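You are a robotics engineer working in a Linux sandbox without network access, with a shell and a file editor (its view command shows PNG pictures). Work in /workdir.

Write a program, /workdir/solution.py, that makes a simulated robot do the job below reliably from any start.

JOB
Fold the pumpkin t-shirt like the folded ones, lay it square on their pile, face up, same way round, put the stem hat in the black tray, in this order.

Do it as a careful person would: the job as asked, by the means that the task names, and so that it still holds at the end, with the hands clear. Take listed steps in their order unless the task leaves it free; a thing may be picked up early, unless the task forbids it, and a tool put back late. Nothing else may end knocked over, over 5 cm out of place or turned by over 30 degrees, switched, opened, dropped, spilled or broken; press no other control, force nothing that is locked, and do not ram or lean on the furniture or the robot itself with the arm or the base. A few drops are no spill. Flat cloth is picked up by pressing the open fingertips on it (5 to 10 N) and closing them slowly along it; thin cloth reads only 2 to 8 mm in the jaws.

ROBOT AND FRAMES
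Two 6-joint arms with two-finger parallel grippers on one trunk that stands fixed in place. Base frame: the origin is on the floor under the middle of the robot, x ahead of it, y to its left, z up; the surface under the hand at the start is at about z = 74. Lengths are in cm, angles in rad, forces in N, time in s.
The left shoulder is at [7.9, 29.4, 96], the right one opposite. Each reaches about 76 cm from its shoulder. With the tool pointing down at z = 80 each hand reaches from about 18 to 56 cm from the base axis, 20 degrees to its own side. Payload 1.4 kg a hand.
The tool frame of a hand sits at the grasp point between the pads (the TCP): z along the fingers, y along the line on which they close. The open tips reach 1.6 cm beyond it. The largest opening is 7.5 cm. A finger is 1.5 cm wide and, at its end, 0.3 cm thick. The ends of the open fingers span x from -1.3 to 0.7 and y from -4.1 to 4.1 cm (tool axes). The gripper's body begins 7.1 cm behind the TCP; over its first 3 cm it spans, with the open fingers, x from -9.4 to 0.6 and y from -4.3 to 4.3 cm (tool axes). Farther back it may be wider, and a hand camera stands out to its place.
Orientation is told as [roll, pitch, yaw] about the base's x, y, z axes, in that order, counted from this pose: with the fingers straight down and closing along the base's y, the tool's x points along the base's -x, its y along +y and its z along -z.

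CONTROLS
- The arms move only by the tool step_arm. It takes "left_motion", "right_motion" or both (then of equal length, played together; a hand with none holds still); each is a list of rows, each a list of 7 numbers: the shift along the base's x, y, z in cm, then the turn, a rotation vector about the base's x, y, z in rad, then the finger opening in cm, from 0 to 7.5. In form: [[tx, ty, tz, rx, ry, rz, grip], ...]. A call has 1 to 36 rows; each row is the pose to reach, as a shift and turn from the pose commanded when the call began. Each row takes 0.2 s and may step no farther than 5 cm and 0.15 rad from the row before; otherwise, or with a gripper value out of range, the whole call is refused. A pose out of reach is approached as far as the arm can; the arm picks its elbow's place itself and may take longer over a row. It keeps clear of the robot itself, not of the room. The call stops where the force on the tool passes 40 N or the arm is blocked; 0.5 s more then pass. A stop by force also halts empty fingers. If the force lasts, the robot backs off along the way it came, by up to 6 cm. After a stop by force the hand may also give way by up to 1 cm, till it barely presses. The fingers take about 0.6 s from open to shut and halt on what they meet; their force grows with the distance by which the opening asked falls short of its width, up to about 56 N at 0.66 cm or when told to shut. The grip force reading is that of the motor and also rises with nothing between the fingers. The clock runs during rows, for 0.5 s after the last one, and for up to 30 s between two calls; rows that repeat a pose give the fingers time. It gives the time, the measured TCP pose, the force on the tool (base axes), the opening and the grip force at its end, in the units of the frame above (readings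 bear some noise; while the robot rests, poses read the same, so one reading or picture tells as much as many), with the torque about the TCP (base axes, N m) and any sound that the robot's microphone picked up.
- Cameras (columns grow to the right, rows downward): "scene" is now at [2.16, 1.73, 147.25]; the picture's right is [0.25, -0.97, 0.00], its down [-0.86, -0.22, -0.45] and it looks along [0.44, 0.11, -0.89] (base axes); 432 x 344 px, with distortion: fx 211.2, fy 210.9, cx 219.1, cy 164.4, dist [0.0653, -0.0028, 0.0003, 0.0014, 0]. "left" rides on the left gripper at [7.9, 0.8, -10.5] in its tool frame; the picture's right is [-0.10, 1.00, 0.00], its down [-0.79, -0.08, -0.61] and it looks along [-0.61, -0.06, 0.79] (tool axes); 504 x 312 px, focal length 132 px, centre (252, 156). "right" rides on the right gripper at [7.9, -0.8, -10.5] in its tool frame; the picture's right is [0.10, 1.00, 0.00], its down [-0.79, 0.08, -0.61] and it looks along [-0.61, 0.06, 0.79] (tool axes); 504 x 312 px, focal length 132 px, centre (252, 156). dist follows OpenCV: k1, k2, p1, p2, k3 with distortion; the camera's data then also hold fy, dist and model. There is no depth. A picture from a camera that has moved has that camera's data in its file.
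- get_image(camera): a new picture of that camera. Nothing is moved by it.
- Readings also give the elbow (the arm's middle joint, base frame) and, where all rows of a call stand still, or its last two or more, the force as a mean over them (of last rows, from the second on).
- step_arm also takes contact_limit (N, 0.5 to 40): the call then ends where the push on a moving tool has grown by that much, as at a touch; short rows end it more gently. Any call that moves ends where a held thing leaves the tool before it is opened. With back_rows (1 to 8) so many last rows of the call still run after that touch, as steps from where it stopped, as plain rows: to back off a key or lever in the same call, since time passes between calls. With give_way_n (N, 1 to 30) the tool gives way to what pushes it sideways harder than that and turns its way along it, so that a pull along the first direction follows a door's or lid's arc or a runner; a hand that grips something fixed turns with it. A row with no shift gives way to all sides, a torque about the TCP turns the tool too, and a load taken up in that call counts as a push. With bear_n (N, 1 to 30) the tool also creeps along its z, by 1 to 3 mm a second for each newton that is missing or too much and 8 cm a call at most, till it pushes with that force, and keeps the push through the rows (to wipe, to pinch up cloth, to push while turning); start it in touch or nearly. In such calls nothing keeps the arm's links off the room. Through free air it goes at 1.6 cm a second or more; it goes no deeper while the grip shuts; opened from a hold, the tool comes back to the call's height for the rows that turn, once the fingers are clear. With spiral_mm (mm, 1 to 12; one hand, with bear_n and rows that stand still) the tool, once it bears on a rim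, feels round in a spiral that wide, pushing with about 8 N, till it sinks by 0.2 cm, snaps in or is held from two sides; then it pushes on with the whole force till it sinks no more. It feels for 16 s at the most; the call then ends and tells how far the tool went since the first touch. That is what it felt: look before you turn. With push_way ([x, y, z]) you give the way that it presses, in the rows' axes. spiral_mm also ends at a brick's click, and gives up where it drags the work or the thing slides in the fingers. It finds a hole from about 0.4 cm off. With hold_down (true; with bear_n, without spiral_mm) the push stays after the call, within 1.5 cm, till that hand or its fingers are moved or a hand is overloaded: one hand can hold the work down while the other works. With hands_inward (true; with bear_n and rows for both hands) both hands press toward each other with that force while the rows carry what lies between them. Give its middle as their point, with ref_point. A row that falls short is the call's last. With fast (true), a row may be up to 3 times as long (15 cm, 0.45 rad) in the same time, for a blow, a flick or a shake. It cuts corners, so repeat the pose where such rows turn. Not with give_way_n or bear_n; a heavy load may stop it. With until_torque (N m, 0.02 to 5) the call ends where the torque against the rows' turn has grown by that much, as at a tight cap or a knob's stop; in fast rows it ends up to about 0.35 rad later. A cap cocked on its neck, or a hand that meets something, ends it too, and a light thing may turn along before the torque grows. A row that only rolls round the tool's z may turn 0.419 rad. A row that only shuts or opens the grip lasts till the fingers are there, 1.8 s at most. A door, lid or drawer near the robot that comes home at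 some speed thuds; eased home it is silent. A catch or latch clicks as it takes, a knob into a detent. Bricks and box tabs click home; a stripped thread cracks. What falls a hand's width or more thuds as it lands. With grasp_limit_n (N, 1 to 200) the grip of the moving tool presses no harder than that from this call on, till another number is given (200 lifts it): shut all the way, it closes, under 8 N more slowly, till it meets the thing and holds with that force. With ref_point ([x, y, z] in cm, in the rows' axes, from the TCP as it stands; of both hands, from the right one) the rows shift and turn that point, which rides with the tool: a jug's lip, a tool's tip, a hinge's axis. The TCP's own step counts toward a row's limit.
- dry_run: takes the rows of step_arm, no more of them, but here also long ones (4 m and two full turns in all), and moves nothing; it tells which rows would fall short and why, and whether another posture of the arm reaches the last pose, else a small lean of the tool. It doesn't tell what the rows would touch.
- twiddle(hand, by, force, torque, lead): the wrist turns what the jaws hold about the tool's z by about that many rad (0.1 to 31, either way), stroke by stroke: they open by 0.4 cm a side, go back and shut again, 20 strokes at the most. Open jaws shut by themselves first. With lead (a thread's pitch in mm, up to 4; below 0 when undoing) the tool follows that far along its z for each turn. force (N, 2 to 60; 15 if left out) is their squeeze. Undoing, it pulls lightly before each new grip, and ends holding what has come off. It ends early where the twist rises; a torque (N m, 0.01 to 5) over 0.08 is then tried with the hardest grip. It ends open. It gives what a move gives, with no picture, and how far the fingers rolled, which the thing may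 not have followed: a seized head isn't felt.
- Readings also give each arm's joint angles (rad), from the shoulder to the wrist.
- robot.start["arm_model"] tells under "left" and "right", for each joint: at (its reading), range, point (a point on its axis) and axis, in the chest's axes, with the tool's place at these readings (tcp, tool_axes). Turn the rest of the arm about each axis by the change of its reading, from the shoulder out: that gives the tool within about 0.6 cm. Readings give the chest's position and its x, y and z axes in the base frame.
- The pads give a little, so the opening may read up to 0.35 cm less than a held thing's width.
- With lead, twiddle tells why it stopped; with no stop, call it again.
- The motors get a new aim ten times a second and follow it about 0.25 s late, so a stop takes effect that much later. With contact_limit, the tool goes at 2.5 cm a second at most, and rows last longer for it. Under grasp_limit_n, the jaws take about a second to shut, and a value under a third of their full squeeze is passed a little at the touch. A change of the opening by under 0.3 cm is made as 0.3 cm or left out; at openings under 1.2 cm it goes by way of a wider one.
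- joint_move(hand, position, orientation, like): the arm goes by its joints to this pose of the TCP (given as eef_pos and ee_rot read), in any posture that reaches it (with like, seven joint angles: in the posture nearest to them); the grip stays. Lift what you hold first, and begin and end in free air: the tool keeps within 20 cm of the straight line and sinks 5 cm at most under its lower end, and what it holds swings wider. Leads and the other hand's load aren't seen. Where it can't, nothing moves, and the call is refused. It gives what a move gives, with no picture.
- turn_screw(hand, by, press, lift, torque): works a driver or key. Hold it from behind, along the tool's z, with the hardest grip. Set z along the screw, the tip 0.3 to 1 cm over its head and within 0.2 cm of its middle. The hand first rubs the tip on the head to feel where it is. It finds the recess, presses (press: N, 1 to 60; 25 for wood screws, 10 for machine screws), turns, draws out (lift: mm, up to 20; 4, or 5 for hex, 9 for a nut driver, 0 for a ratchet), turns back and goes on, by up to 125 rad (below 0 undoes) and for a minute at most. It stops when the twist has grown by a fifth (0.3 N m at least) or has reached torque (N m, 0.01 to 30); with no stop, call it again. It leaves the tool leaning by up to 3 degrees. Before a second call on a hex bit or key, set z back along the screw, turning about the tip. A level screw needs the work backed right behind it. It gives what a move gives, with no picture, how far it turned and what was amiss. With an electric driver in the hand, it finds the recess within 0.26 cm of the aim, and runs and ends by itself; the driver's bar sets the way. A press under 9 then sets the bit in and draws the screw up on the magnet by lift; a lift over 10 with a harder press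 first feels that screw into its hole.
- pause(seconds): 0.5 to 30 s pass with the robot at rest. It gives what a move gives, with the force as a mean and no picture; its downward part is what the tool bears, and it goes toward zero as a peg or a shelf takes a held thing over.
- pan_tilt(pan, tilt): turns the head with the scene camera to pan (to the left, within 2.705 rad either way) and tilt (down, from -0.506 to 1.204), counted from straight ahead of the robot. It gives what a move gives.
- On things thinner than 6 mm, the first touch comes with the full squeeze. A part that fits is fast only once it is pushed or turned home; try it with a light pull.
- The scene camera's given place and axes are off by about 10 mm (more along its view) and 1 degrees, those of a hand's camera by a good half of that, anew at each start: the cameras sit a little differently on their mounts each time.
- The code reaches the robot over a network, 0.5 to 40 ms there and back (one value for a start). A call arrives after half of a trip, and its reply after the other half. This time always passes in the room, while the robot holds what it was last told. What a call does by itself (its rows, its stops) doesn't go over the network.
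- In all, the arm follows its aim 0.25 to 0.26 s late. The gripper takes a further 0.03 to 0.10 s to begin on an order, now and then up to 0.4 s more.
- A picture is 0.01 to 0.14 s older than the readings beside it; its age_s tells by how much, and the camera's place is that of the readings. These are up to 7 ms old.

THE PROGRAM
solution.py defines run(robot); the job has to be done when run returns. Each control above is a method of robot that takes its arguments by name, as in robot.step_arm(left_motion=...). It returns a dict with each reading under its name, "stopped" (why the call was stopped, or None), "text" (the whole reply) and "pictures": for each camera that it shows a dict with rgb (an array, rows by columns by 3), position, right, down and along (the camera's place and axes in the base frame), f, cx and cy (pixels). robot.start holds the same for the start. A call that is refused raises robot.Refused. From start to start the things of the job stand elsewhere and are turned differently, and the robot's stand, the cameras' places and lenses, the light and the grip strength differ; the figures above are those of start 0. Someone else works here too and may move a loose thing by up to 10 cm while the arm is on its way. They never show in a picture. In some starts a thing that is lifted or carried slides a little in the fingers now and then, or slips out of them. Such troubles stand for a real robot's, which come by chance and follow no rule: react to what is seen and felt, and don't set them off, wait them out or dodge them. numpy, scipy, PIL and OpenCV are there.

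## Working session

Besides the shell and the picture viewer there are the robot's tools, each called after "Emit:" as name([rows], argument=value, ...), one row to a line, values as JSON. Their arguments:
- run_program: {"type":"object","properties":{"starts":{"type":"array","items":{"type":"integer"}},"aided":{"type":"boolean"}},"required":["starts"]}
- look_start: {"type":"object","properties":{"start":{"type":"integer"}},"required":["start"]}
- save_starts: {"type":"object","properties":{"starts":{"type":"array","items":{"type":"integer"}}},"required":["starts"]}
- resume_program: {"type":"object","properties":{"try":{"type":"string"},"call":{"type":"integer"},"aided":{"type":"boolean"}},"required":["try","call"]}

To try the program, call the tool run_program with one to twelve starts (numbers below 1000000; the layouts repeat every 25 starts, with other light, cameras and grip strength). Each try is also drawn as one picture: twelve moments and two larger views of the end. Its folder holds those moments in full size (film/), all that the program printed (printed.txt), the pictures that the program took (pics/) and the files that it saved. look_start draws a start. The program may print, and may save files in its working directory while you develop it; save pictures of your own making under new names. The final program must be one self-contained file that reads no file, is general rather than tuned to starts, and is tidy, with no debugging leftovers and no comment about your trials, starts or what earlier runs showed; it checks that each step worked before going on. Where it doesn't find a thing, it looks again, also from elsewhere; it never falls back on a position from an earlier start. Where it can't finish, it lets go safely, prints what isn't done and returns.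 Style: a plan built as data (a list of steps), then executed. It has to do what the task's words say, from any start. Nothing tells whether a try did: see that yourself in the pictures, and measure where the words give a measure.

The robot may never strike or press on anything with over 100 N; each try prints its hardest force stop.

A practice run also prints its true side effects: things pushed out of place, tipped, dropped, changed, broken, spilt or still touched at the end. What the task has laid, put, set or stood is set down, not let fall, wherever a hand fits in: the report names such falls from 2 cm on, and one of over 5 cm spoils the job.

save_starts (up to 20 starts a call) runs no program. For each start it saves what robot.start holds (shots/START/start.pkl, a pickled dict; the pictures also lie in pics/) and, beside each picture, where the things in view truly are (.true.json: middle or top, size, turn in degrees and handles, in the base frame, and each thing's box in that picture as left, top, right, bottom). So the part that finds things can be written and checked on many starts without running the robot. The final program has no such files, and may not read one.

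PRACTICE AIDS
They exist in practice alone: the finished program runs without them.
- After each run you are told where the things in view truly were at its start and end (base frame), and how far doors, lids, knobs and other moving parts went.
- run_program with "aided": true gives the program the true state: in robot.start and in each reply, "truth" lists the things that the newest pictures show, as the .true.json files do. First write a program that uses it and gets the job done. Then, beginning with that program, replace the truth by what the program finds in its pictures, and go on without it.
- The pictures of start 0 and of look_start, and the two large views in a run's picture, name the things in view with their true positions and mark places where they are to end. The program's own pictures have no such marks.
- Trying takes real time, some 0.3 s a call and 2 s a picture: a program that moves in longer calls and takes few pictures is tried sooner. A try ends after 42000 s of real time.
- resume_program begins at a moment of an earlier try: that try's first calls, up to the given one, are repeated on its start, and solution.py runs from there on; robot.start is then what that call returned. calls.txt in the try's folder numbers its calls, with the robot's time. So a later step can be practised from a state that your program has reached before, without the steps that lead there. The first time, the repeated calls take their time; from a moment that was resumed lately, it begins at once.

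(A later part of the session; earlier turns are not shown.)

View /workdir/v/o.png

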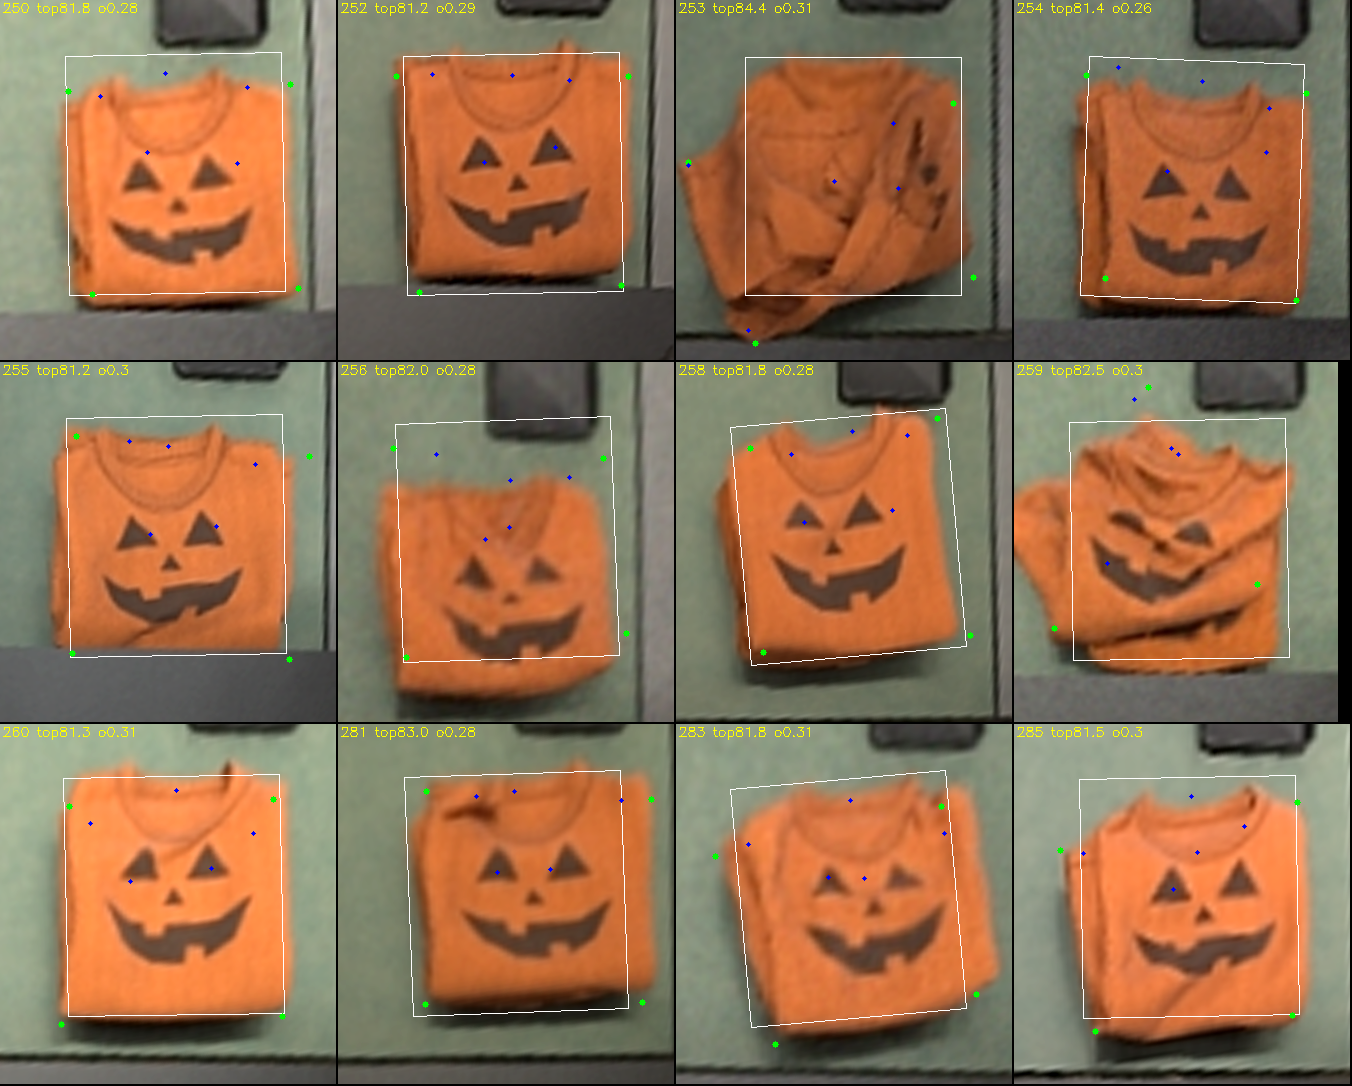

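```bash
cd /workdir/dev; cat p1.py
```

```text
"""Fold the pumpkin t-shirt, lay it on the pile of folded ones, put the stem hat in the tray.

The shirt lies face down with its hem toward the robot. Its sides are folded in by the sleeve tips
and its hem is folded up to the collar. The packet is turned round on the table, taken by its open
end and laid over onto the pile, where it comes to lie face up with the collar away from the robot.

The scene camera tells where things are; the hand cameras guide the last centimetres.
Lengths are in cm and headings in degrees, in the base frame. A hand's pose is that of its tips.
"""
from collections import namedtuple
from contextlib import suppress
from dataclasses import dataclass, field
from functools import partial

import cv2
import numpy as np
from scipy.optimize import least_squares
from scipy.spatial.transform import Rotation

UP = np.array([0, 0, 1.0])
LEVEL = np.array([1, 1, 0.0])
SIDES = {"left": 1, "right": -1}

# The robot.
SHOULDER = {"left": np.array([6, 30, 96.0]), "right": np.array([6, -30, 96.0])}
UPPER_ARM, FOREARM, WRIST_LINK = 26.4, 25.2, 7.35
POINTING_DOWN = np.diag([-1, 1, -1.0])
TIP = np.array([0, 0, 1.6])                 # from the TCP, in tool axes
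WRIST = np.array([-4.24, 0, -18.35])        # from the tips, in tool axes
CAMERA_CORNER = np.array([9.6, 0, -10.8])   # from the tips, in tool axes
SAG = 0.7                                   # how far under its aim a hand comes to rest
PLATE_EDGE, PLATE_TOP = 16.0, 85.5          # the plate on which the arms stand
PAIR_LEAN, PAIR_GAP = 33, 10.6              # what hands side by side need to clear each other
HEAD_VIEWS = [(0.15, 1.05), (0.15, 0.9), (0.45, 1.1), (-0.2, 1.05)]

# The things. The shirt's outline is given as (u from the hem, v from the middle).
TABLE = 74.0
HEM_CORNER, SLEEVE_TIP, NECK_POINT, NAPE = (0, 15.05), (30.6, 23), (39.7, 5.1), (38.5, 0)
OPEN_SIDE = [HEM_CORNER, (22.7, 15), (22.3, 18.8), SLEEVE_TIP, (35, 16), NECK_POINT]
PILE_OUTLINE = [(-9.9, 8.7), (8.1, 8.7), (9.9, 5.1), (8.7, 0), (9.9, -5.1), (8.1, -8.7), (-9.9, -8.7)]
PILE_HEIGHT, LAID_HEIGHT = 4.1, 7.7
TRAY_SIZE, TRAY_HEIGHT, TRAY_FLOOR = 10.0, 1.8, 0.4
HAT_WIDTH, HAT_BRIM = 4.45, 1.2             # how wide its leaves are, and how high they stand
STEM_GRIP = (0.4, 3.0)                      # how far beyond its axis and how high the tips take the stem
HAT_CARRY = 3.8                             # just enough to clear the tray's rim
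HANDOVER = np.array([50, 2, TABLE])         # a free spot that both hands reach


class Trouble(Exception):
    """A step did not go as planned."""


# ---------------------------------------------------------------- geometry

def vec(*values):
    return np.array(values, float)


def unit(v):
    return v / np.linalg.norm(v)


def wrap(deg):
    return (deg + 180) % 360 - 180


def direction(deg):
    return vec(np.cos(np.radians(deg)), np.sin(np.radians(deg)), 0)


def heading(v):
    return np.degrees(np.arctan2(v[1], v[0]))


def at_height(point, z):
    return vec(point[0], point[1], z)


def distance(a, b):
    """Distance along the table."""
    return np.hypot(a[0] - b[0], a[1] - b[1])


def rotation(rotvec):
    return Rotation.from_rotvec(rotvec).as_matrix()


def blend(first, last, share):
    """The orientation that lies the given share of the way between two others."""
    return rotation(Rotation.from_matrix(last @ first.T).as_rotvec() * share) @ first


def leaned(axes, toward, deg):
    """The tool's axes after its body has leaned over toward a level direction."""
    return rotation(np.cross(UP, toward) * np.radians(deg)) @ axes


def upright(yaw):
    return rotation(UP * np.radians(yaw)) @ POINTING_DOWN


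class Frame:
    """A place and heading on the table: u runs along the heading, v to its left."""

    def __init__(self, origin, deg):
        self.origin, self.deg = at_height(origin, TABLE), wrap(deg)
        self.u, self.v = direction(deg), direction(deg + 90)

    def at(self, u, v, z=0.0):
        return self.origin + u * self.u + v * self.v + z * UP

    def local(self, points):
        offset = np.asarray(points)[..., :2] - self.origin[:2]
        return offset @ self.u[:2], offset @ self.v[:2]

    def polygon(self, corners):
        return np.array([self.at(u, v) for u, v in corners])

    def shifted(self, by):
        return Frame(self.origin + by, self.deg)


# ---------------------------------------------------------------- the arms

def reach(hand, place):
    return distance(place, SHOULDER[hand])


def nearer_hand(place):
    return min(SIDES, key=lambda hand: reach(hand, place))


def table_reading(hand, place):
    """The height at which a hand reads the table: the farther out, the more the arm sags."""
    return TABLE + 0.2 + 0.6 * min(reach(hand, place) / 50, 1.1) ** 4


def posture(hand, tip, axes):
    """Reach to spare (cm), wrist pitch and wrist roll (rad) of an arm with its tool so placed."""
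    wrist = tip + axes @ WRIST - SHOULDER[hand]
    out = unit(wrist * LEVEL)
    across = np.cross(UP, out)
    along = axes[:, 2]
    link = unit(along - (along @ across) * across)
    span = vec(wrist @ out - 2, wrist[2]) - WRIST_LINK * vec(link @ out, link[2])
    length = np.linalg.norm(span)
    bend = np.arccos(np.clip((length**2 + FOREARM**2 - UPPER_ARM**2) / (2 * length * FOREARM), -1, 1))
    pitch = np.arctan2(span[1], span[0]) - bend - np.arctan2(link[2], link @ out) - 0.25
    normal = np.cross(across, link)
    roll = np.arctan2(axes[:, 0] @ np.cross(normal, along), axes[:, 0] @ normal)
    return UPPER_ARM + FOREARM - length, pitch, roll


def reaches(hand, tip, axes, spare=2.5):
    slack, pitch, roll = posture(hand, tip, axes)
    return slack > spare and pitch < 1.3 and abs(roll) < 1.9


def least_lean(hand, tip, yaw, toward=None, spare=3.0):
    """The most upright tool axes that reach a place, leaning toward the shoulder or as told."""
    if toward is None:
        toward = unit((SHOULDER[hand] - tip) * LEVEL)
    for deg in range(60):
        axes = leaned(upright(yaw), toward, deg)
        if reaches(hand, tip, axes, spare):
            return axes
    raise Trouble(f"the {hand} hand does not reach {np.round(tip)}")


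def within_joints(hand, tip, axes):
    """The given axes, turned no more than the joints' ranges make necessary."""
    def misses(turn):
        slack, pitch, roll = posture(hand, tip, rotation(turn) @ axes)
        return [*turn, *(30 * np.maximum([(1.8 - slack) / 10, pitch - 1.5, abs(roll) - 1.98], 0))]

    return rotation(least_squares(misses, np.zeros(3)).x) @ axes


def paired(hand, tip, deg, pitch=0.0):
    """Tool axes for work side by side: closing along a heading, leaning apart, pitched forward."""
    side = SIDES[hand]
    for lean in range(PAIR_LEAN, 41):
        axes = leaned(upright(deg - 90 * side), direction(deg + 90 * side), lean)
        axes = leaned(axes, direction(deg), pitch)
        if posture(hand, tip, axes)[0] > 2.5:
            break
    return axes


class Pose(namedtuple("Pose", "tip axes grip", defaults=(None, None, None))):
    def raised(self, by):
        return self._replace(tip=self.tip + by * UP)

    def finger_tips(self):
        return np.array([self.tip + self.axes @ vec(0.45, side * (self.grip / 2 + 0.15), 0)
                         for side in (-1, 1)])


ASIDE = {"left": Pose(vec(36, 42, 88), leaned(upright(20), direction(153), 11), 3),
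         "right": Pose(vec(32, -24, 90), leaned(upright(45), direction(-90), 20), 3)}
PARKED = {"left": Pose(vec(24, 50, 98), leaned(upright(45), direction(-135), 17), 4),
          "right": Pose(vec(24, -45, 98), leaned(upright(-30), direction(140), 16), 4)}


class Arms:
    """Moves the hands along ways of poses. What a pose leaves open stays as it is."""

    def __init__(self, robot):
        self.robot, self.reply = robot, robot.start
        self.aim = {hand: self.pose(hand) for hand in SIDES}

    def pose(self, hand):
        axes = Rotation.from_euler("xyz", self.reply[hand + "_ee_rot"]).as_matrix() @ POINTING_DOWN
        tip = np.array(self.reply[hand + "_eef_pos"]) + axes @ TIP
        return Pose(tip, axes, float(np.clip(self.reply[hand + "_opening"], 0, 7.5)))

    def lag(self, hand):
        """How far the aim lies beyond the place that the soft arm has got to."""
        return self.aim[hand].tip - self.pose(hand).tip

    def holds(self, hand, least=0.09):
        return self.aim[hand].grip == 0 and self.pose(hand).grip > least

    def move(self, ways, step=4.8, turn=0.145, **options):
        rows = [{hand: self.aim[hand] for hand in ways}]
        for poses in zip(*ways.values()):
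            goal = {hand: Pose(*(old if new is None else new for new, old in zip(pose, rows[-1][hand])))
                    for hand, pose in zip(ways, poses)}
            for row in self._divide(rows[-1], self._reachable(goal), step, turn):
                rows += self._divide(rows[-1], self._reachable(row), 4.9, 0.148)
        self.play({hand: [row[hand] for row in rows[1:]] for hand in ways}, **options)

    def play(self, paths, **options):
        """Send rows as they are, in as many calls as it takes."""
        for first in range(0, len(next(iter(paths.values()))), 36):
            part = {hand: path[first:first + 36] for hand, path in paths.items()}
            motions = {hand + "_motion": [self._row(hand, pose) for pose in path]
                       for hand, path in part.items()}
            self.reply = self.robot.step_arm(**motions, **options)
            stopped = self.reply["stopped"]
            for hand, path in part.items():
                self._note_aim(hand, path[-1], "bear_n" in options)
            if stopped and ("contact_limit" in options or "bear_n" in options):
                return
            if stopped:
                raise Trouble(stopped)
            if "out of reach" in self.reply["text"]:
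                return

    def bear(self, paths, force):
        self.play(paths, bear_n=force, push_way=[0, 0, -1])

    def press(self, hands, force):
        """Lower hands till they bear on what is under them."""
        for _ in range(3):
            self.bear({hand: [self.aim[hand]] * 8 for hand in hands}, force)
            hands = [hand for hand in hands if self.reply[hand + "_force"][2] < 2.5]
            if self.reply["stopped"] or not hands:
                return

    def lift(self, shifts):
        """Come off the table from where the hands are; pressing has bent the arms out of their aim."""
        with suppress(Trouble):
            self.move({hand: [Pose(self.pose(hand).tip + shift + SAG * UP)] * 2
                       for hand, shift in shifts.items()})

    def _note_aim(self, hand, goal, bearing):
        reached = self.pose(hand)
        if self.reply["stopped"] or "out of reach" in self.reply["text"]:
            goal = reached._replace(grip=goal.grip)
        elif bearing:
            give = 0.2 + (reach(hand, goal.tip) / 35) ** 2
            goal = goal._replace(tip=at_height(goal.tip, reached.tip[2] - give))
        self.aim[hand] = goal

    def _row(self, hand, pose):
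        start = self.aim[hand]
        shift = (pose.tip - pose.axes @ TIP) - (start.tip - start.axes @ TIP)
        turn = Rotation.from_matrix(pose.axes @ start.axes.T).as_rotvec()
        return [float(x) for x in (*shift, *turn, pose.grip)]

    def apart(self, tips):
        """Aims for one hand or both, moved so far that the hands clear each other."""
        left, right = (tips.get(hand, self.aim[hand].tip) for hand in SIDES)
        lack = max(0, PAIR_GAP - distance(left, right)) * unit((left - right) * LEVEL) / len(tips)
        return {hand: tip + SIDES[hand] * lack for hand, tip in tips.items()}

    def _reachable(self, row):
        """The row with the hands far enough apart and leaning as their joints need."""
        tips = self.apart({hand: pose.tip for hand, pose in row.items()})
        return {hand: Pose(tips[hand], within_joints(hand, tips[hand], pose.axes), pose.grip)
                for hand, pose in row.items()}

    @staticmethod
    def _divide(first, last, step, turn):
        count = 1
        for hand, a in first.items():
            b = last[hand]
            count = max(count, np.linalg.norm(b.tip - a.tip) / step,
                        np.linalg.norm(b.tip - a.tip - (b.axes - a.axes) @ TIP) / 4.9,
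                        Rotation.from_matrix(b.axes @ a.axes.T).magnitude() / turn)
        return [{hand: Pose(a.tip + (last[hand].tip - a.tip) * share,
                            blend(a.axes, last[hand].axes, share),
                            a.grip + (last[hand].grip - a.grip) * share) for hand, a in first.items()}
                for share in np.linspace(0, 1, int(np.ceil(count)) + 1)[1:]]

    def rise(self, hands, z=86.0):
        low = [hand for hand in hands if self.aim[hand].tip[2] < z - 0.5]
        if low:
            self.move({hand: [Pose(at_height(self.aim[hand].tip, z))] for hand in low})

    def park(self, hands=tuple(SIDES)):
        """Take the hands out of the scene camera's view."""
        away = [hand for hand in hands if not self.parked(hand)]
        if away:
            self.rise(away)
            self.move({hand: [ASIDE[hand], PARKED[hand]] for hand in away})
        for hand in away:
            aim = self.aim[hand]
            self.aim[hand] = aim._replace(tip=at_height(aim.tip, self.pose(hand).tip[2] + SAG))

    def parked(self, hand):
        return distance(self.aim[hand].tip, PARKED[hand].tip) < 3

    def come(self, goals):
        """Bring hands from wherever they are to poses in free air over the table."""
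        self.rise(goals, 82.0)
        self.move({hand: [ASIDE[hand] if self.parked(hand) else Pose(), goal]
                   for hand, goal in goals.items()})

    def settle(self, ways, **options):
        """Move so that the hands themselves, not just their aims, get to the poses."""
        self.move({hand: [pose._replace(tip=pose.tip + self.lag(hand)) for pose in way]
                   for hand, way in ways.items()}, **options)

    def arrive(self, hand, pose):
        """Work a hand closely up to a pose against the friction of its joints."""
        for _ in range(5):
            self.settle({hand: [pose] * 3})
            tip = self.pose(hand).tip
            if distance(tip, pose.tip) < 0.25 and abs(tip[2] - pose.tip[2]) < 0.5:
                return

    def nudge(self, shifts, **options):
        """Move along ways that are given as shifts from where the hands are."""
        self.move({hand: [Pose(self.aim[hand].tip + shift) for shift in way]
                   for hand, way in shifts.items()}, **options)


# ---------------------------------------------------------------- pictures

GRID = 0.25
MAT = np.array([120, 150, 120.0])   # the colour that the mat has once a picture is white-balanced
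ORANGE = 0.065                      # the redness halfway between the mat's and the cloth's


def project(picture, points):
    """Columns and rows at which points show."""
    offset = np.asarray(points, float) - picture["position"]
    depth = offset @ picture["along"]
    x, y = (offset @ picture[axis] / np.maximum(depth, 1e-3) for axis in ("right", "down"))
    if "dist" in picture:
        k1, k2, p1, p2, k3 = picture["dist"]
        r = np.minimum(x * x + y * y, 4)
        scale = 1 + k1 * r + k2 * r**2 + k3 * r**3
        x, y = (x * scale + 2 * p1 * x * y + p2 * (r + 2 * x * x),
                y * scale + p1 * (r + 2 * y * y) + 2 * p2 * x * y)
    return (np.where(depth > 0, picture["cx"] + picture["f"] * x, -9),
            np.where(depth > 0, picture["cy"] + picture.get("fy", picture["f"]) * y, -9))


class TopView:
    """A picture redrawn as a map of the level plane at height z. What it doesn't show is black."""

    def __init__(self, picture, z, centre=(44, 4), half=(32, 52), grid=GRID):
        self.z, self.grid, self.corner = z, grid, vec(*centre[:2]) - half
        counts = np.round(2 * np.ones(2) * half / grid).astype(int) + 1
        x, y = np.meshgrid(*(low + np.arange(n) * grid for low, n in zip(self.corner, counts)))
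        self.points = np.stack([x, y, np.full_like(x, z)], -1)
        columns, rows = (np.clip(a, -9, 9999).astype("f4") for a in project(picture, self.points))
        self.rgb = cv2.remap(picture["rgb"].astype("f4"), columns, rows, cv2.INTER_LINEAR)
        self.shown = self.rgb.max(-1) > 3

    def redness(self):
        return (self.rgb[..., 0] - self.rgb[..., 1]) / (self.rgb.sum(-1) + 12)

    def orange(self):
        return self.redness() > ORANGE

    def mat_green(self):
        return self.redness() < -0.05

    def leaf_green(self):
        red, green, blue = np.moveaxis(self.rgb / MAT, -1, 0)
        return (green > 1.35 * blue + 0.05) & (green > 1.1 * red)

    def darkness(self):
        return np.clip(1 - self.rgb.max(-1) / MAT.max(), 0, 1) * self.shown

    def patches(self, mask, least_area, trim=3):
        """The connected parts of a mask, with their holes filled and thin lines left out."""
        filled = np.zeros(mask.shape, "u1")
        cv2.drawContours(filled, self._contours(mask.astype("u1")), -1, 1, cv2.FILLED)
        filled = cv2.morphologyEx(filled, cv2.MORPH_OPEN, np.ones((trim, trim)))
        found = []
        for contour in self._contours(filled):
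            if cv2.contourArea(contour) * self.grid**2 > least_area:
                inside = cv2.drawContours(np.zeros_like(filled), [contour], -1, 1, cv2.FILLED) > 0
                outline = self.points[contour[:, 0, 1], contour[:, 0, 0]]
                core = cv2.erode(inside.astype("u1"), np.ones((9, 9))) > 0
                vivid = self.rgb[..., 0] - self.rgb[..., 1]
                printed = core & (vivid < 0.6 * np.median(vivid[inside]))
                found.append(Patch(self.points[inside], outline, self.points[printed], self.grid))
        return found

    @staticmethod
    def _contours(mask):
        return cv2.findContours(mask, cv2.RETR_EXTERNAL, cv2.CHAIN_APPROX_NONE)[0]


class Patch:
    """A region of a top view: its points, its outline and the points of the dark print on it."""

    def __init__(self, points, outline, printed, grid):
        self.points, self.outline, self.printed = points, outline, printed
        self.area, self.centre = len(points) * grid**2, points.mean(0)
        self.shows_face = len(printed) * grid**2 > 10
        self.frame = self.length = self.width = self.fill = None

    def boxed(self, deg):
        """Fit the smallest rectangle whose length runs within 40 degrees of a heading."""
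        boxes = []
        for angle in deg + np.arange(-40, 40.5, 1.0):
            low, high = np.percentile(Frame(self.centre, angle).local(self.points[::3]), [2, 98], axis=1)
            boxes.append((np.prod(high - low), angle, (low + high) / 2, (high - low) / 0.96))
        _, angle, middle, (self.length, self.width) = min(boxes, key=lambda box: box[0])
        self.frame = Frame(Frame(self.centre, angle).at(*middle), angle)
        self.fill = self.area / (self.length * self.width)
        return self


def white_balance(picture):
    """The gains that give the mat its usual colour. The mat is the least red part of the table."""
    view = TopView(picture, TABLE, (46, 10), (24, 32), 1.0)
    colours, redness = view.rgb[view.shown], view.redness()[view.shown]
    return MAT / np.median(colours[redness <= np.percentile(redness, 40)], axis=0)


def nearest(patches, point):
    return min(patches, key=lambda patch: distance(patch.centre, point), default=None)


def shirt_outline(folded=(), half_width=9.0):
    """The shirt's outline with the given sides (+1 left, -1 right) folded in."""
    folded_side = [(0, half_width), (37.9, half_width), NECK_POINT]
    left, right = ([(u, side * v) for u, v in (folded_side if side in folded else OPEN_SIDE)]
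                   for side in (1, -1))
    return np.array(left + [NAPE] + right[::-1])


def fit_outline(picture, patch, corners, guess):
    """The frame in which an outline fits a patch best, and the share of the patch's edge it meets."""
    eye = picture["position"]
    hidden = eye[0] + (PLATE_EDGE - eye[0]) * (eye[2] - TABLE) / (eye[2] - PLATE_TOP)
    points = patch.outline[patch.outline[:, 0] > hidden + 2.5][::2]
    edges = np.roll(corners, -1, 0) - corners

    def gaps(x):
        offset = np.stack(Frame(x[:2], x[2]).local(points), 1)[:, None] - corners
        share = np.clip((offset * edges).sum(-1) / (edges**2).sum(-1), 0, 1)
        return np.linalg.norm(offset - share[..., None] * edges, axis=-1).min(1)

    x = vec(*guess.origin[:2], guess.deg)
    for scale in (3.0, 1.3):
        x = least_squares(gaps, x, loss="cauchy", f_scale=scale).x
    return Frame(x[:2], x[2]), np.mean(gaps(x) < 1.5)


def cloth_patches(picture, z):
    view = TopView(picture, TABLE + z)
    return view.patches(view.orange(), 150)


def find_spread_shirt(picture):
    for patch in cloth_patches(picture, 0.3):
        if patch.area > 900:
            guesses = (Frame(patch.centre - 20.5 * direction(deg), deg) for deg in (0, -20, 20))
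            frame, share = max((fit_outline(picture, patch, shirt_outline(), guess) for guess in guesses),
                               key=lambda fit: fit[1])
            if share > 0.75:
                return frame, patch
    return None


def width_near_hem(shirt, patch):
    u, _ = shirt.local(patch.points)
    return np.sum((3 < u) & (u < 10)) * GRID**2 / 7


def room_before_hem(picture, shirt):
    """How much bare mat shows between the hem and the table's edge."""
    view = TopView(picture, TABLE, shirt.origin, 14)
    u, v = shirt.local(view.points)
    return np.sum(view.mat_green() & (-10 < u) & (u < 0) & (abs(v) < 8)) * GRID**2 / 16


def find_pile(picture, near):
    """The folded shirts: a filled rectangle of cloth with the dark face printed on it."""
    boxes = [patch.boxed(0) for patch in cloth_patches(picture, PILE_HEIGHT) if patch.area < 500]
    return nearest([box for box in boxes if 15 < box.width < 23 and 15 < box.length < 25
                    and box.fill > 0.88 and box.shows_face], near)


def match_face(face, seen):
    """The frame of a seen print, given that of the same print elsewhere, and how alike they are."""
    def drawn(points, frame, margin):
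        bins = [np.arange(min(along) - margin, max(along) + margin, GRID)
                for along in face.frame.local(face.printed)]
        return cv2.GaussianBlur(np.histogram2d(*frame.local(points), bins)[0].astype("f4"), (0, 0), 2)

    pattern, found = drawn(face.printed, face.frame, 1), []
    for deg in face.frame.deg + np.arange(-40, 41.0):
        frame = Frame(seen.printed.mean(0) + face.frame.origin - face.printed.mean(0), deg)
        score = cv2.matchTemplate(drawn(seen.printed, frame, 7), pattern, cv2.TM_CCORR_NORMED)
        shift = np.array(np.unravel_index(score.argmax(), score.shape)) * GRID - 6
        found.append((Frame(frame.at(*shift), deg), score.max()))
    return max(found, key=lambda candidate: candidate[1])


def find_tray(picture, near=(48, 0, TABLE), within=(20, 44)):
    """The tray shows as a square black rim with brighter ground all round it."""
    reach = TRAY_SIZE / 2 + 2
    view = TopView(picture, near[2] + TRAY_HEIGHT - 0.3, near, np.add(within, reach))
    darkness, half = view.darkness(), int(reach / GRID)
    inner = np.s_[half:-half, half:-half]
    spots = np.stack(np.meshgrid(*[np.arange(-half - 10, half + 11) * GRID] * 2), -1)
    found = []
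    for deg in range(-45, 45, 5):
        out = np.abs(Frame(vec(0, 0), deg).local(spots)).max(0) - TRAY_SIZE / 2
        rim, ground = (-0.9 < out) & (out < 0), (0.8 < out) & (out < 1.8)
        contrast = cv2.filter2D(darkness, -1, rim / rim.sum() - ground / ground.sum())[inner]
        found.append((contrast.max(), Frame(view.points[inner].reshape(-1, 3)[contrast.argmax()], deg)))
    contrast, frame = max(found, key=lambda candidate: candidate[0])
    return frame if contrast > 0.4 else None


def find_hat(picture, near, close=False):
    """The middle of the hat's foot. From close by, the width of its leaves tells how far off it is."""
    area = {"centre": near, "half": 14, "grid": 0.1} if close else {"grid": 0.2}
    view, eye = TopView(picture, near[2] + HAT_BRIM, **area), picture["position"]
    hats = []
    for patch in view.patches(view.leaf_green(), 4):
        middle, radius = cv2.minEnclosingCircle(patch.outline[:, :2].astype("f4"))
        ray = at_height(middle, view.z) - eye
        width = np.ptp(patch.outline @ unit(np.cross(UP, ray)))
        if 1.5 < radius < 4:
            scale = HAT_WIDTH / width if close and abs(width - HAT_WIDTH) < 0.9 else 1
            hats.append(eye + scale * ray - HAT_BRIM * UP)
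    return min(hats, key=lambda hat: distance(hat, near), default=None)


def match(picture, outline, around, levels, size=4.0, search=3.5):
    """The shift that fits a prism of cloth best to a picture, judged near one point, and how well."""
    grid = 0.1
    view = TopView(picture, np.mean(levels), around, size, grid)
    weight = (np.clip((view.redness() - ORANGE) / 0.1, -1, 1) * (view.rgb.max(-1) > 25)).astype("f4")
    margin = int(round(search / grid))
    shape = np.zeros(np.add(weight.shape, 2 * margin), "u1")
    eye = picture["position"]
    for z in np.linspace(*levels, 4):
        seen = eye[:2] + (outline[:, :2] - eye[:2]) * (eye[2] - view.z) / (eye[2] - z)
        cv2.fillPoly(shape, [np.round(((seen - view.corner) / grid + margin) * 16).astype("i4")],
                     255, cv2.LINE_8, 4)
    score = cv2.matchTemplate(shape.astype("f4") / 127.5 - 1, weight, cv2.TM_CCORR)
    score /= np.abs(weight).sum() + 1
    shift_y, shift_x = (margin - np.indices(score.shape)) * grid
    best = np.argmax(score - 0.025 * (shift_x**2 + shift_y**2) / search**2)
    return vec(shift_x.flat[best], shift_y.flat[best], 0), score.flat[best]


def mount_error(picture, pose):
    """How far a hand camera sits from its given place (tool axes), judged by its own finger tips."""
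    tips = pose.finger_tips()
    seen = []
    for column, row in np.stack(project(picture, tips), 1).astype(int):
        window = picture["rgb"][row - 18:row + 20, column - 17:column + 18].max(2).astype("f4")
        window = cv2.resize(window, None, fx=4, fy=4, interpolation=cv2.INTER_CUBIC)
        dark, bright = np.percentile(window[-16:], 8), np.percentile(window[:24], 20)
        labels = cv2.connectedComponents((window < (dark + bright) / 2).astype("u1"))[1]
        if bright < 1.7 * dark or not labels[-1].any():
            return None
        rows, columns = np.nonzero(labels == np.bincount(labels[-1][labels[-1] > 0]).argmax())
        if rows.min() < 8:
            return None
        seen.append([column - 17.5 + (columns[rows < rows.min() + 6].mean() + 0.5) / 4,
                     row - 18.5 + (rows.min() + 2.5) / 4])

    def misses(error):
        moved = {**picture, "position": picture["position"] + pose.axes @ error}
        return (np.stack(project(moved, tips), 1) - seen).ravel()

    fit = least_squares(misses, np.zeros(3))
    return fit.x if np.abs(fit.fun).max() < 4 else None


class Eyes:
    def __init__(self, robot, arms):
        self.robot, self.arms = robot, arms
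        self.head = None
        self.mount = {hand: np.zeros(3) for hand in SIDES}
        self.gains = {}

    def picture(self, camera):
        picture = self.robot.get_image(camera=camera)["pictures"][camera]
        if camera not in self.gains:
            self.gains[camera] = white_balance(picture)
        return {**picture, "rgb": (picture["rgb"] * self.gains[camera]).astype("f4")}

    def find(self, name, finder):
        """Look for a thing with the hands out of the way, from other head poses too if need be."""
        self.arms.park()
        for view in HEAD_VIEWS:
            if view != self.head:
                self.robot.pan_tilt(pan=view[0], tilt=view[1])
                self.head = view
            found = finder(self.picture("scene"))
            if found is not None:
                return found
        raise Trouble(f"the {name} is not to be seen")

    def from_hand(self, hand):
        """A hand camera's picture, with its mount corrected and the fingers blacked out."""
        picture, pose = self.picture(hand), self.arms.pose(hand)
        picture["position"] = picture["position"] + pose.axes @ self.mount[hand]
        finger = np.array([(x, y, 0.15) for x in (-1.4, 0.8) for y in (-0.25, 0.6)]
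                          + [(x, y, -7) for x in (-2.5, 2.5) for y in (-0.3, 4.5)])
        for side in (-1, 1):
            corners = pose.tip + ((finger + vec(0, pose.grip / 2, 0)) * vec(1, side, 1)) @ pose.axes.T
            hull = cv2.convexHull(np.stack(project(picture, corners), 1).astype("i4"))
            cv2.fillConvexPoly(picture["rgb"], hull, (0, 0, 0))
        return picture
```

```bash
cd /workdir/dev; cat view.py debug.py; for f in a8.py a13.py a16.py a17.py a18.py a19.py sv.py fin.py last.py; do echo "#### $f"; cat $f; done
```

```text
import numpy as np, cv2, pickle, sys, glob, os
def project(p,P):
    d=np.asarray(P,float)-p['position']; z=d@p['along']; x=d@p['right']/z; y=d@p['down']/z
    if 'dist' in p:
        k1,k2,p1,p2,k3=p['dist']; r=x*x+y*y; s=1+k1*r+k2*r*r+k3*r**3
        x,y=x*s+2*p1*x*y+p2*(r+2*x*x),y*s+p1*(r+2*y*y)+2*p2*x*y
    u=p['cx']+p['f']*x; v=p['cy']+p.get('fy',p['f'])*y
    return np.where(z>0,u,-1),np.where(z>0,v,-1)
def top(p,z=74.3,x=(12,72),y=(-42,52),s=8,grid=True):
    X,Y=np.meshgrid(np.arange(x[1],x[0],-1/s),np.arange(y[1],y[0],-1/s),indexing='ij')
    u,v=project(p,np.stack([X,Y,np.full_like(X,z)],-1))
    im=cv2.remap(np.ascontiguousarray(p['rgb'][:,:,::-1]),u.astype('f4'),v.astype('f4'),cv2.INTER_CUBIC)
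    if grid:
        for a in range(int(np.ceil(x[0]/10))*10,x[1],10):
            cv2.putText(im,str(a),(0,int((x[1]-a)*s)+4),0,.4,(255,255,255),1)
            for b in range(int(np.ceil(y[0]/10))*10,y[1],10):
                cv2.drawMarker(im,(int((y[1]-b)*s),int((x[1]-a)*s)),(255,255,255),0,5)
                cv2.putText(im,str(b),(int((y[1]-b)*s)-8,10),0,.4,(255,255,255),1)
    return im
def tile(ims,n):
    h=max(i.shape[0] for i in ims); w=max(i.shape[1] for i in ims)
    ims=[cv2.copyMakeBorder(i,0,h-i.shape[0]+2,0,w-i.shape[1]+2,0) for i in ims]
    while len(ims)%n: ims.append(np.zeros_like(ims[0]))
    return np.vstack([np.hstack(ims[i:i+n]) for i in range(0,len(ims),n)])
def load(run,name):
    r,_,s=str(run).partition('_'); d=glob.glob(f'/workdir/runs/{int(r):03d}_'+('start'+s if s else '*'))[0]
    return pickle.load(open(f'{d}/p_{name}.pkl','rb'))
if __name__=='__main__':
    # view.py run cols name[:t] ...   (t: top view)
    run=sys.argv[1]; ims=[]
    for n in sys.argv[3:]:
        name,*o=n.split(':'); p,r,_=load(run,name)
        if o and o[0]=='t':
            im=top(p,z=float(o[1]) if len(o)>1 else 74.3,s=5.4)
            for t in r.get('truth',[]):
                if t['name']=='pumpkin t-shirt':
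                    for c in t['own_corners']+[t['neck']]: cv2.circle(im,(int((52-c[1])*5.4),int((72-c[0])*5.4)),2,(255,0,0),-1)
        elif o and o[0]=='z': im=cv2.resize(p['rgb'][60:216,126:378,::-1],None,fx=2,fy=2,interpolation=cv2.INTER_CUBIC)
        else: im=np.ascontiguousarray(p['rgb'][:,:,::-1])
        im=cv2.convertScaleAbs(im,alpha=1.25)
        cv2.putText(im,name,(20,im.shape[0]-8),0,.6,(0,255,255),1); ims.append(im)
    cv2.imwrite('/workdir/v/o.png',tile(ims,int(sys.argv[2])))


# ================= development only =================
import os, re, pickle, glob
_m = re.search(r'(\d+)_start(\d+)', os.getcwd())
RUN, START = (int(_m[1]), int(_m[2])) if _m else (0, int(os.environ.get('START', 0)))
_LOG = open('log.txt', 'w')
np.set_printoptions(precision=2, suppress=True, linewidth=200)
def log(*a): print(*a, file=_LOG, flush=True)
class D: step = 0; calls = 0; count = {}; resume = None; stop = 99; tag = ''; truth = []
def _caller():
    import sys
    f = sys._getframe(2); names = []
    while f:
        if f.f_code.co_name not in ('move', 'play', 'bear', 'call', 'settle', 'nudge', '<dictcomp>', '<listcomp>', '<genexpr>', 'picture', 'from_hand'): names.append(f.f_code.co_name)
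        f = f.f_back
    return names[0]
class Proxy:
    def __init__(s, robot): s._r = robot; s.start = robot.start; s.Refused = robot.Refused; s.last = robot.start
    def __getattr__(s, name):
        def call(**kw):
            D.calls += 1
            r = getattr(s._r, name)(**kw)
            if name == 'step_arm':
                s.last = r; out = f"{D.calls} [{r['time_s']:.0f}] {_caller()}"
                for h in SIDES:
                    if h + '_motion' in kw:
                        R = Rotation.from_euler('xyz', r[h + '_ee_rot']).as_matrix() @ POINTING_DOWN
                        out += f" {h[0]}{np.round(r[h + '_eef_pos'] + R @ TIP, 1)}{np.degrees(r[h + '_ee_rot']).round().astype(int)} F{np.round(r[h + '_force']).astype(int)} o{r[h + '_opening']}/{r[h + '_finger_force']:.0f}"
                log(re.sub(r'\[ +', '[', re.sub(' +', ' ', out)), ('STOP ' + str(r['stopped'])[:100]) if r['stopped'] else '')
                for line in r['text'].split('\n'):
                    if not re.match(r'(time_s|left_|right_|chest|head|stopped|stops so|(left|right) joints allow)', line): log('  !!', line[:160])
            if name == 'get_image':
                cam = kw['camera']; key = f"{D.step}{cam[0]}"; D.count[key] = D.count.get(key, -1) + 1
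                data = (r['pictures'][cam], {k: v for k, v in r.items() if k != 'pictures'}, {k: v for k, v in s.last.items() if k != 'pictures'})
                for n in [f"{key}{D.count[key]}"] + [f"S{D.step}"] * (cam == 'scene'): pickle.dump(data, open(f'p_{n}.pkl', 'wb'))
                D.truth = r.get('truth') or []
                T = [t for t in D.truth if t['name'] == ('stem hat' if D.step == len(PLAN) - 1 else 'pumpkin t-shirt')]
                log(f"{D.calls} pic {key}{D.count[key]}", *(([T[0]['own_corners'], T[0]['neck'], T[0]['top_z']] if 'neck' in T[0] else [T[0]['centre'], T[0]['tilt']]) if T else []))
            return r
        return call
def _logged(name, show):
    f = globals()[name]
    def g(*a, **k):
        r = f(*a, **k); log('  >', name, show(r, a)); return r
    globals()[name] = g
_logged('match', lambda r, a: f"{r[0][:2]} q{r[1]:.2f} at {(a[2] + r[0])[:2]}")
_logged('mount_error', lambda r, a: r); _logged('find_hat', lambda r, a: r); _logged('take_edge', lambda r, a: np.array([r.gap, *r.aside.values()])); _logged('find_tray', lambda r, a: r and r.origin[:2])
def _plain(v):
    if isinstance(v, (Frame, Patch)): return ('@', type(v).__name__, _plain(vars(v)))
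    if isinstance(v, Pose): return ('@', 'Pose', v._asdict())
    return {k: _plain(x) for k, x in v.items()} if isinstance(v, dict) else v
def _rich(v):
    if isinstance(v, tuple) and v and isinstance(v[0], str) and v[0] == '@':
        if v[1] == 'Pose': return Pose(**v[2])
        o = object.__new__(globals()[v[1]]); vars(o).update(_rich(v[2])); return o
    return {k: _rich(x) for k, x in v.items()} if isinstance(v, dict) else v
def peek(job, *cams):
    for c in cams: job.eyes.picture(c)
_carry_out = carry_out
def carry_out(job, step):
    D.step = PLAN.index(step)
    if D.step > D.stop: return True
    if D.resume:
        if D.step < D.resume[1]: return True
        st = _rich(pickle.load(open(f'/workdir/runs/{D.resume[0]:03d}_start{START}/state{D.resume[-1]}.pkl', 'rb'))); D.resume = None
        job.arms.aim = st.pop('aim'); job.eyes.mount = st.pop('mount'); job.eyes.gains = st.pop('gains'); job.eyes.head = st.pop('head'); D.calls = st.pop('calls'); vars(job).update(st)
    st = {k: v for k, v in vars(job).items() if k not in ('arms', 'eyes', 'pair')}
    pickle.dump(_plain(dict(st, aim=job.arms.aim, mount=job.eyes.mount, gains=job.eyes.gains, head=job.eyes.head, calls=D.calls)), open(f'state{D.step}.pkl', 'wb'))
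    log(f"== {D.step} {step.name} (call {D.calls}) bias {job.bias[:2]}")
    ok = _carry_out(job, step)
    if D.step == 13: log('  > square:', ok); ok = True
    c = job.cloth
    if c is not None: log('  > after:', ok, 'shirt', job.shirt.origin[:2], round(job.shirt.deg, 1), *(('box', c.frame.origin[:2], c.frame.deg, np.array([c.length, c.width, c.fill])) if c.frame else ('out', np.array(job.outermost(1)), np.array(job.outermost(-1)))))
    return ok
_print = print
def print(*a, **k):
    if 'file' not in k: log('  PRINT', *a)
    _print(*a, **k)
_run = run
def run(robot):
    _run(Proxy(robot))
    if D.stop < 99: robot.pan_tilt(pan=2.6, tilt=-.4)
_release = release
def release(arms, hands, *a):
    for h in list(hands)[:1]: arms.robot.get_image(camera=h)
    _release(arms, hands, *a)
    for h in list(hands)[:1]: arms.robot.get_image(camera=h)
_check_hold = check_hold
def check_hold(arms, hands):
    for h in hands if len(hands) > 1 else (): arms.robot.get_image(camera=h)
    _check_hold(arms, hands)
_logged('missed_layers', lambda r, a: r)
_logged('match_face', lambda r, a: f"shift {np.array(a[0].frame.local(r[0].origin))} turn {r[0].deg - a[0].frame.deg} q{r[1]:.2f}")
_hem_width = Job.hem_width
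def hem_width(self):
    w = _hem_width(self); log(f'  > hem_width {w:.2f}'); return w
Job.hem_width = hem_width
_logged('overreach', lambda r, a: np.array(list(r.values()))); _logged('room_before_hem', lambda r, a: r)
#### a8.py
# hem position on the packet vs its measured length
import sys,glob,re,pickle,numpy as np
exec(open('p1.py').read())
from view import load
for run in sys.argv[1:]:
  for d in sorted(glob.glob(f'/workdir/runs/{int(run):03d}_start*'),key=lambda d:int(d.split('start')[1])):
    s=d.split('start')[1]; out=f'{run}/{s}'
    for n in ('S6','S7'):
        try: p,r,_=load(f'{run}_{s}',n)
        except Exception: continue
        T=[t for t in r['truth'] if t['name']=='pumpkin t-shirt'][0]
        if T['lies_open']>.38: continue
        q={**p,'rgb':(p['rgb']*white_balance(p)).astype('f4')}
        b=nearest(cloth_patches(q,1.3),T['centre']).boxed(0); sg=1 if n=='S6' else -1
        f=Frame(np.array(T['neck']),b.frame.deg+(0 if sg>0 else 180)); u,v=f.local(np.array(T['own_corners'][:2]))
        out+=f' | {n} L {b.length:.1f} W {b.width:.1f} hem-nape u {u.round(1)} v {v.round(1)}'
    print(out)
#### a13.py
# a13.py RUN: hanging packet and pre-release state in the pile's frame
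from view import *
from scipy.spatial.transform import Rotation as Rot
run=sys.argv[1]
for d in sorted(glob.glob(f'/workdir/runs/{int(run):03d}_start*')):
    s=d.split('start')[-1]
    try: r=load(f'{run}_{s}','S0')[1]
    except Exception: continue
    P=max([t for t in r['truth'] if t['name'].startswith('folded')],key=lambda t:t['centre'][2]); c=np.array([*P['centre'][:2],78.1]); a=np.radians(P['yaw']+90); R=np.array([[np.cos(a),np.sin(a),0],[-np.sin(a),np.cos(a),0],[0,0,1]])
    f=lambda q:(np.array(q)-c)@R.T; g=lambda q:'%5.1f,%5.1f,%4.1f'%tuple(q)
    for name in sys.argv[2:] or ['11l0','11l1']:
        try: p,r,l=load(f'{run}_{s}',name)
        except Exception: continue
        T=[t for t in r['truth'] if t['name']=='pumpkin t-shirt'][0]
        tips=[f(np.array(l[h+'_eef_pos'])+Rot.from_euler('xyz',l[h+'_ee_rot']).apply([0,0,-1.6])) for h in ('left','right')]
        C=f(T['corners']); C=C[np.argsort(C[:,0]+C[:,2])]
        print(s,name,'L',g(tips[0]),'R',g(tips[1]),'| low',g(C[0]),'|',g(C[1]),'| mid',g(f(T['centre'])),'| nape',g(f(T['neck'])),'top %.1f'%(T['top_z']-78.1))
#### a16.py
# a16.py RUN..: the bite: hem corners vs nape before, opening, and whether the hem corners hang with the hands
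from view import *
import re
for run in sys.argv[1:]:
  take = 10 if int(run) >= 29 else 9
  for d in sorted(glob.glob(f'/workdir/runs/{int(run):03d}_start*')):
    s=d.split('start')[-1]
    try:
        p,r,l=load(f'{run}_{s}',f'{take}l0'); p2,r2,l2=load(f'{run}_{s}',f'{take+1}l0')
    except Exception: continue
    T=[t for t in r['truth'] if t['name']=='pumpkin t-shirt'][0]; H=[t for t in r2['truth'] if t['name']=='pumpkin t-shirt'][0]
    txt=open(d+'/log.txt').read(); sec=txt[txt.index(f'== {take} '):txt.index(f'== {take+1} ')]
    box=re.search(r'box \[ *([-\d.]+) +([-\d.]+) *\] ([-\d.]+) \[ *([\d.]+) +([\d.]+)',sec)
    a=np.radians(float(box[3])); u=np.array([np.cos(a),np.sin(a)]); v=np.array([-u[1],u[0]])
    C=np.array(T['own_corners'])[:,:2]-T['neck'][:2]
    z=np.array(H['own_corners'])[:,2]-H['neck'][2]
    L=float(box[4]); depth=np.clip(6.4+.9*(L-21),5.4,7.2)
    print(run,s,'L%.1f W%.1f d%.1f'%(L,float(box[5]),depth),'hem u',(C[:2]@u).round(1),'v',(C[:2]@v).round(1),'| hang z',z.round(1),'| open',l2['left_opening'],l2['right_opening'],'n',sec.count(' pinch_up '))
#### a17.py
# a17.py RUN..: sleeve pinches: lean, reach, opening, how the nape moved, height afterwards
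from view import *
import re
num=lambda t:np.array([float(x) for x in re.findall(r'-?\d+\.?\d*',t)])
for run in sys.argv[1:]:
  for d in sorted(glob.glob(f'/workdir/runs/{int(run):03d}_start*')):
    s=d.split('start')[-1]; txt=open(d+'/log.txt').read(); out=f'{run} {s}'
    for st in (2,3):
        try: sec=txt[txt.index(f'== {st} '):txt.index(f'== {st+1} ')]
        except ValueError: continue
        m=re.findall(r'pinch_up ([lr])\[(.*?)\]\[(.*?)\] F\[(.*?)\] o([\d.]+)',sec)
        if not m: continue
        h,pos,rot,F,o=m[-1]; pos=num(pos); rot=num(rot)
        pics=[num(x) for x in re.findall(r'pic \d+\w\d+ (.*)',sec)]
        a,b=pics[0],pics[-1]; k=6 if st==2 else 9
        u=a[12:14]-(a[0:2]+a[3:5])/2 if st==2 else u; u=u/np.linalg.norm(u); v=np.array([-u[1],u[0]])
        pre=pics[-3]
        r=np.hypot(pos[0]-6,pos[1]-(30 if h=='l' else -30))
        out+=f' | {h} r{r:.0f} roll{rot[0]:3.0f} lean{rot[1]:4.0f} o{float(o):.2f} nape dv{(b[12:14]-a[12:14])@v:4.1f} tip u{(pre[k:k+2]-pre[12:14])@u+38.5:5.1f} z{pre[k+2]-74:4.1f} top{b[15]-74:4.1f}'
    print(out)
#### a18.py
# a18.py RUN..: width of the band near the hem in the scene pictures
import sys,glob,re,pickle,numpy as np
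exec(open('p1.py').read())
from view import load
for run in sys.argv[1:]:
  for d in sorted(glob.glob(f'/workdir/runs/{int(run):03d}_start*')):
    s=d.split('start')[1]; out=f'{run}/{s}'; f=None
    for n in ('S0','S2','S3'):
        try: p,r,_=load(f'{run}_{s}',n)
        except Exception: continue
        if f is None: g=white_balance(p)
        q={**p,'rgb':(p['rgb']*g).astype('f4')}
        if f is None: f=find_spread_shirt(q)[0]
        b=nearest(cloth_patches(q,.5),f.at(15,0)); u,v=f.local(b.points)
        w=lambda a,c:np.sum((u>a)&(u<c))*GRID**2/(c-a)
        out+=f' | {n} {w(3,10):.1f} {w(13,20):.1f} {w(28,35):.1f}'
    print(out)
#### a19.py
# a19.py RUN..: size of the stack in the scene picture; room before the hem
import sys,glob,re,pickle,numpy as np
exec(open('p1.py').read())
from view import load
for run in sys.argv[1:]:
  for d in sorted(glob.glob(f'/workdir/runs/{int(run):03d}_start*')):
    s=d.split('start')[1]; out=f'{run}/{s}'
    p,r,_=load(f'{run}_{s}','S0'); g=white_balance(p); W=lambda p:{**p,'rgb':(p['rgb']*g).astype('f4')}
    f,c=find_spread_shirt(W(p)); pile=find_pile(W(p),c.centre)
    view=TopView(W(load(f'{run}_{s}','S2')[0]),TABLE,f.origin,12); u,v=f.local(view.points)
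    for th in (-.04,-.05): out+=' room %.1f'%(np.sum((u<0)&(u>-10)&(abs(v)<8)&(view.redness()<th))*GRID**2/16)
    out+=' plate %.3f'%np.median(view.redness()[(u<-10.5)&(abs(v)<8)])
    T=[t for t in r['truth'] if t['name']=='pumpkin t-shirt'][0]; out+=' true hem x %.1f'%np.mean([c[0] for c in T['own_corners'][:2]])
    for n in ('12s0','S12'):
        try: b=nearest(cloth_patches(W(load(f'{run}_{s}',n)[0]),LAID_HEIGHT),pile.centre).boxed(0)
        except Exception: continue
        out+=f' | {n} area {b.area/pile.area:.2f} L {b.length:.1f} W {b.width:.1f} fill {b.fill:.2f}'
    print(out)
#### sv.py
# sv.py cols run/names/starts : cropped top views round the shirt (names like S5)
from view import *
ims=[]
for spec in sys.argv[2:]:
  run,names,starts=spec.split('/')
  if '-' in starts: a,b=starts.split('-'); starts=','.join(map(str,range(int(a),int(b)+1)))
  for name in names.split(','):
    for s in starts.split(','):
        try: p,r,_=load(f'{run}_{s}',name)
        except Exception as e: continue
        T=[t for t in r.get('truth',[]) if t['name']=='pumpkin t-shirt']; c=T[0]['centre'] if T else [40,10,74]
        long=T and T[0]['lies_open']>.38; hx=23 if long else 14; hy=(25 if T[0]['lies_open']>.7 else 14) if T else 14
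        x=(int(c[0]-hx),int(c[0]+hx)); y=(int(c[1]-hy),int(c[1]+hy)); k=float(os.environ.get('K',6.2))
        im=top(p,z=max(74.3,c[2]+.5),s=k,x=x,y=y,grid=False)
        for t in T:
            for q in t['own_corners']+[t['neck']]: cv2.circle(im,(int((y[1]-q[1])*k),int((x[1]-q[0])*k)),2,(255,0,0),-1)
        im=cv2.convertScaleAbs(im,alpha=1.2); cv2.putText(im,f'{s}/{name}',(2,12),0,.45,(0,255,255),1); ims.append(im)
cols=int(sys.argv[1]); rows=[tile(ims[i:i+cols],cols) for i in range(0,len(ims),cols)]; w=max(r.shape[1] for r in rows)
cv2.imwrite('/workdir/v/o.png',np.vstack([cv2.copyMakeBorder(r,0,0,0,w-r.shape[1],0) for r in rows]))
#### fin.py
# fin.py cols run/starts [name]: laid shirt from the scene camera, drawn at its own height, with the pile's true outline
from view import *
ims=[]; name=sys.argv[3] if len(sys.argv)>3 else 'S12'
for spec in sys.argv[2].split('+'):
  run,starts=spec.split('/')
  if '-' in starts: a,b=starts.split('-'); starts=','.join(map(str,range(int(a),int(b)+1)))
  for s in starts.split(','):
    try: p,r,_=load(f'{run}_{s}',name)
    except Exception: continue
    P=[t for t in r['truth'] if t['name'].startswith('folded')][0]; T=[t for t in r['truth'] if t['name']=='pumpkin t-shirt'][0]; c=P['centre']; k=float(os.environ.get('K',9))
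    x=(int(c[0]-15),int(c[0]+15)); y=(int(c[1]-14),int(c[1]+14)); im=cv2.convertScaleAbs(top(p,z=79.8,s=k,x=x,y=y,grid=False),alpha=1.2)
    a=np.radians(P['yaw']+90); u=np.array([np.cos(a),np.sin(a)]); v=np.array([-u[1],u[0]]); px=lambda q:(int((y[1]-q[1])*k),int((x[1]-q[0])*k))
    cv2.polylines(im,[np.array([px(c[:2]+i*9.95*u+j*9*v) for i,j in((1,1),(1,-1),(-1,-1),(-1,1))])],True,(255,255,255),1)
    for q in T['corners']: cv2.circle(im,px(q),3,(0,255,0),-1)
    for q in T['own_corners']+[T['neck']]: cv2.circle(im,px(q),2,(255,0,0),-1)
    cv2.putText(im,f"{s} top{T['top_z']} o{T['lies_open']}",(2,12),0,.45,(0,255,255),1); ims.append(im)
cv2.imwrite('/workdir/v/o.png',tile(ims,int(sys.argv[1])))
#### last.py
# last.py cols run starts step cam idx[,idx] [z]: hand pictures by index (negative from the end)
from view import *
import re
ims=[]; run,starts,key,idx=sys.argv[2:6]
for s in starts.split(','):
    L=open(glob.glob(f'/workdir/runs/{int(run):03d}_start{s}/log.txt')[0]).read(); N=re.findall(rf'pic ({key}\d+)',L)
    for i in idx.split(','):
        try: n=N[int(i)]
        except IndexError: continue
        im=load(f'{run}_{s}',n)[0]['rgb'][60:216,146:358,::-1]; im=cv2.convertScaleAbs(cv2.resize(im,None,fx=1.8,fy=1.8,interpolation=cv2.INTER_CUBIC),alpha=1.25)
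        cv2.putText(im,f'{s}/{n}',(4,14),0,.5,(0,255,255),1); ims.append(im)
cv2.imwrite('/workdir/v/o.png',tile(ims,int(sys.argv[1])))
```

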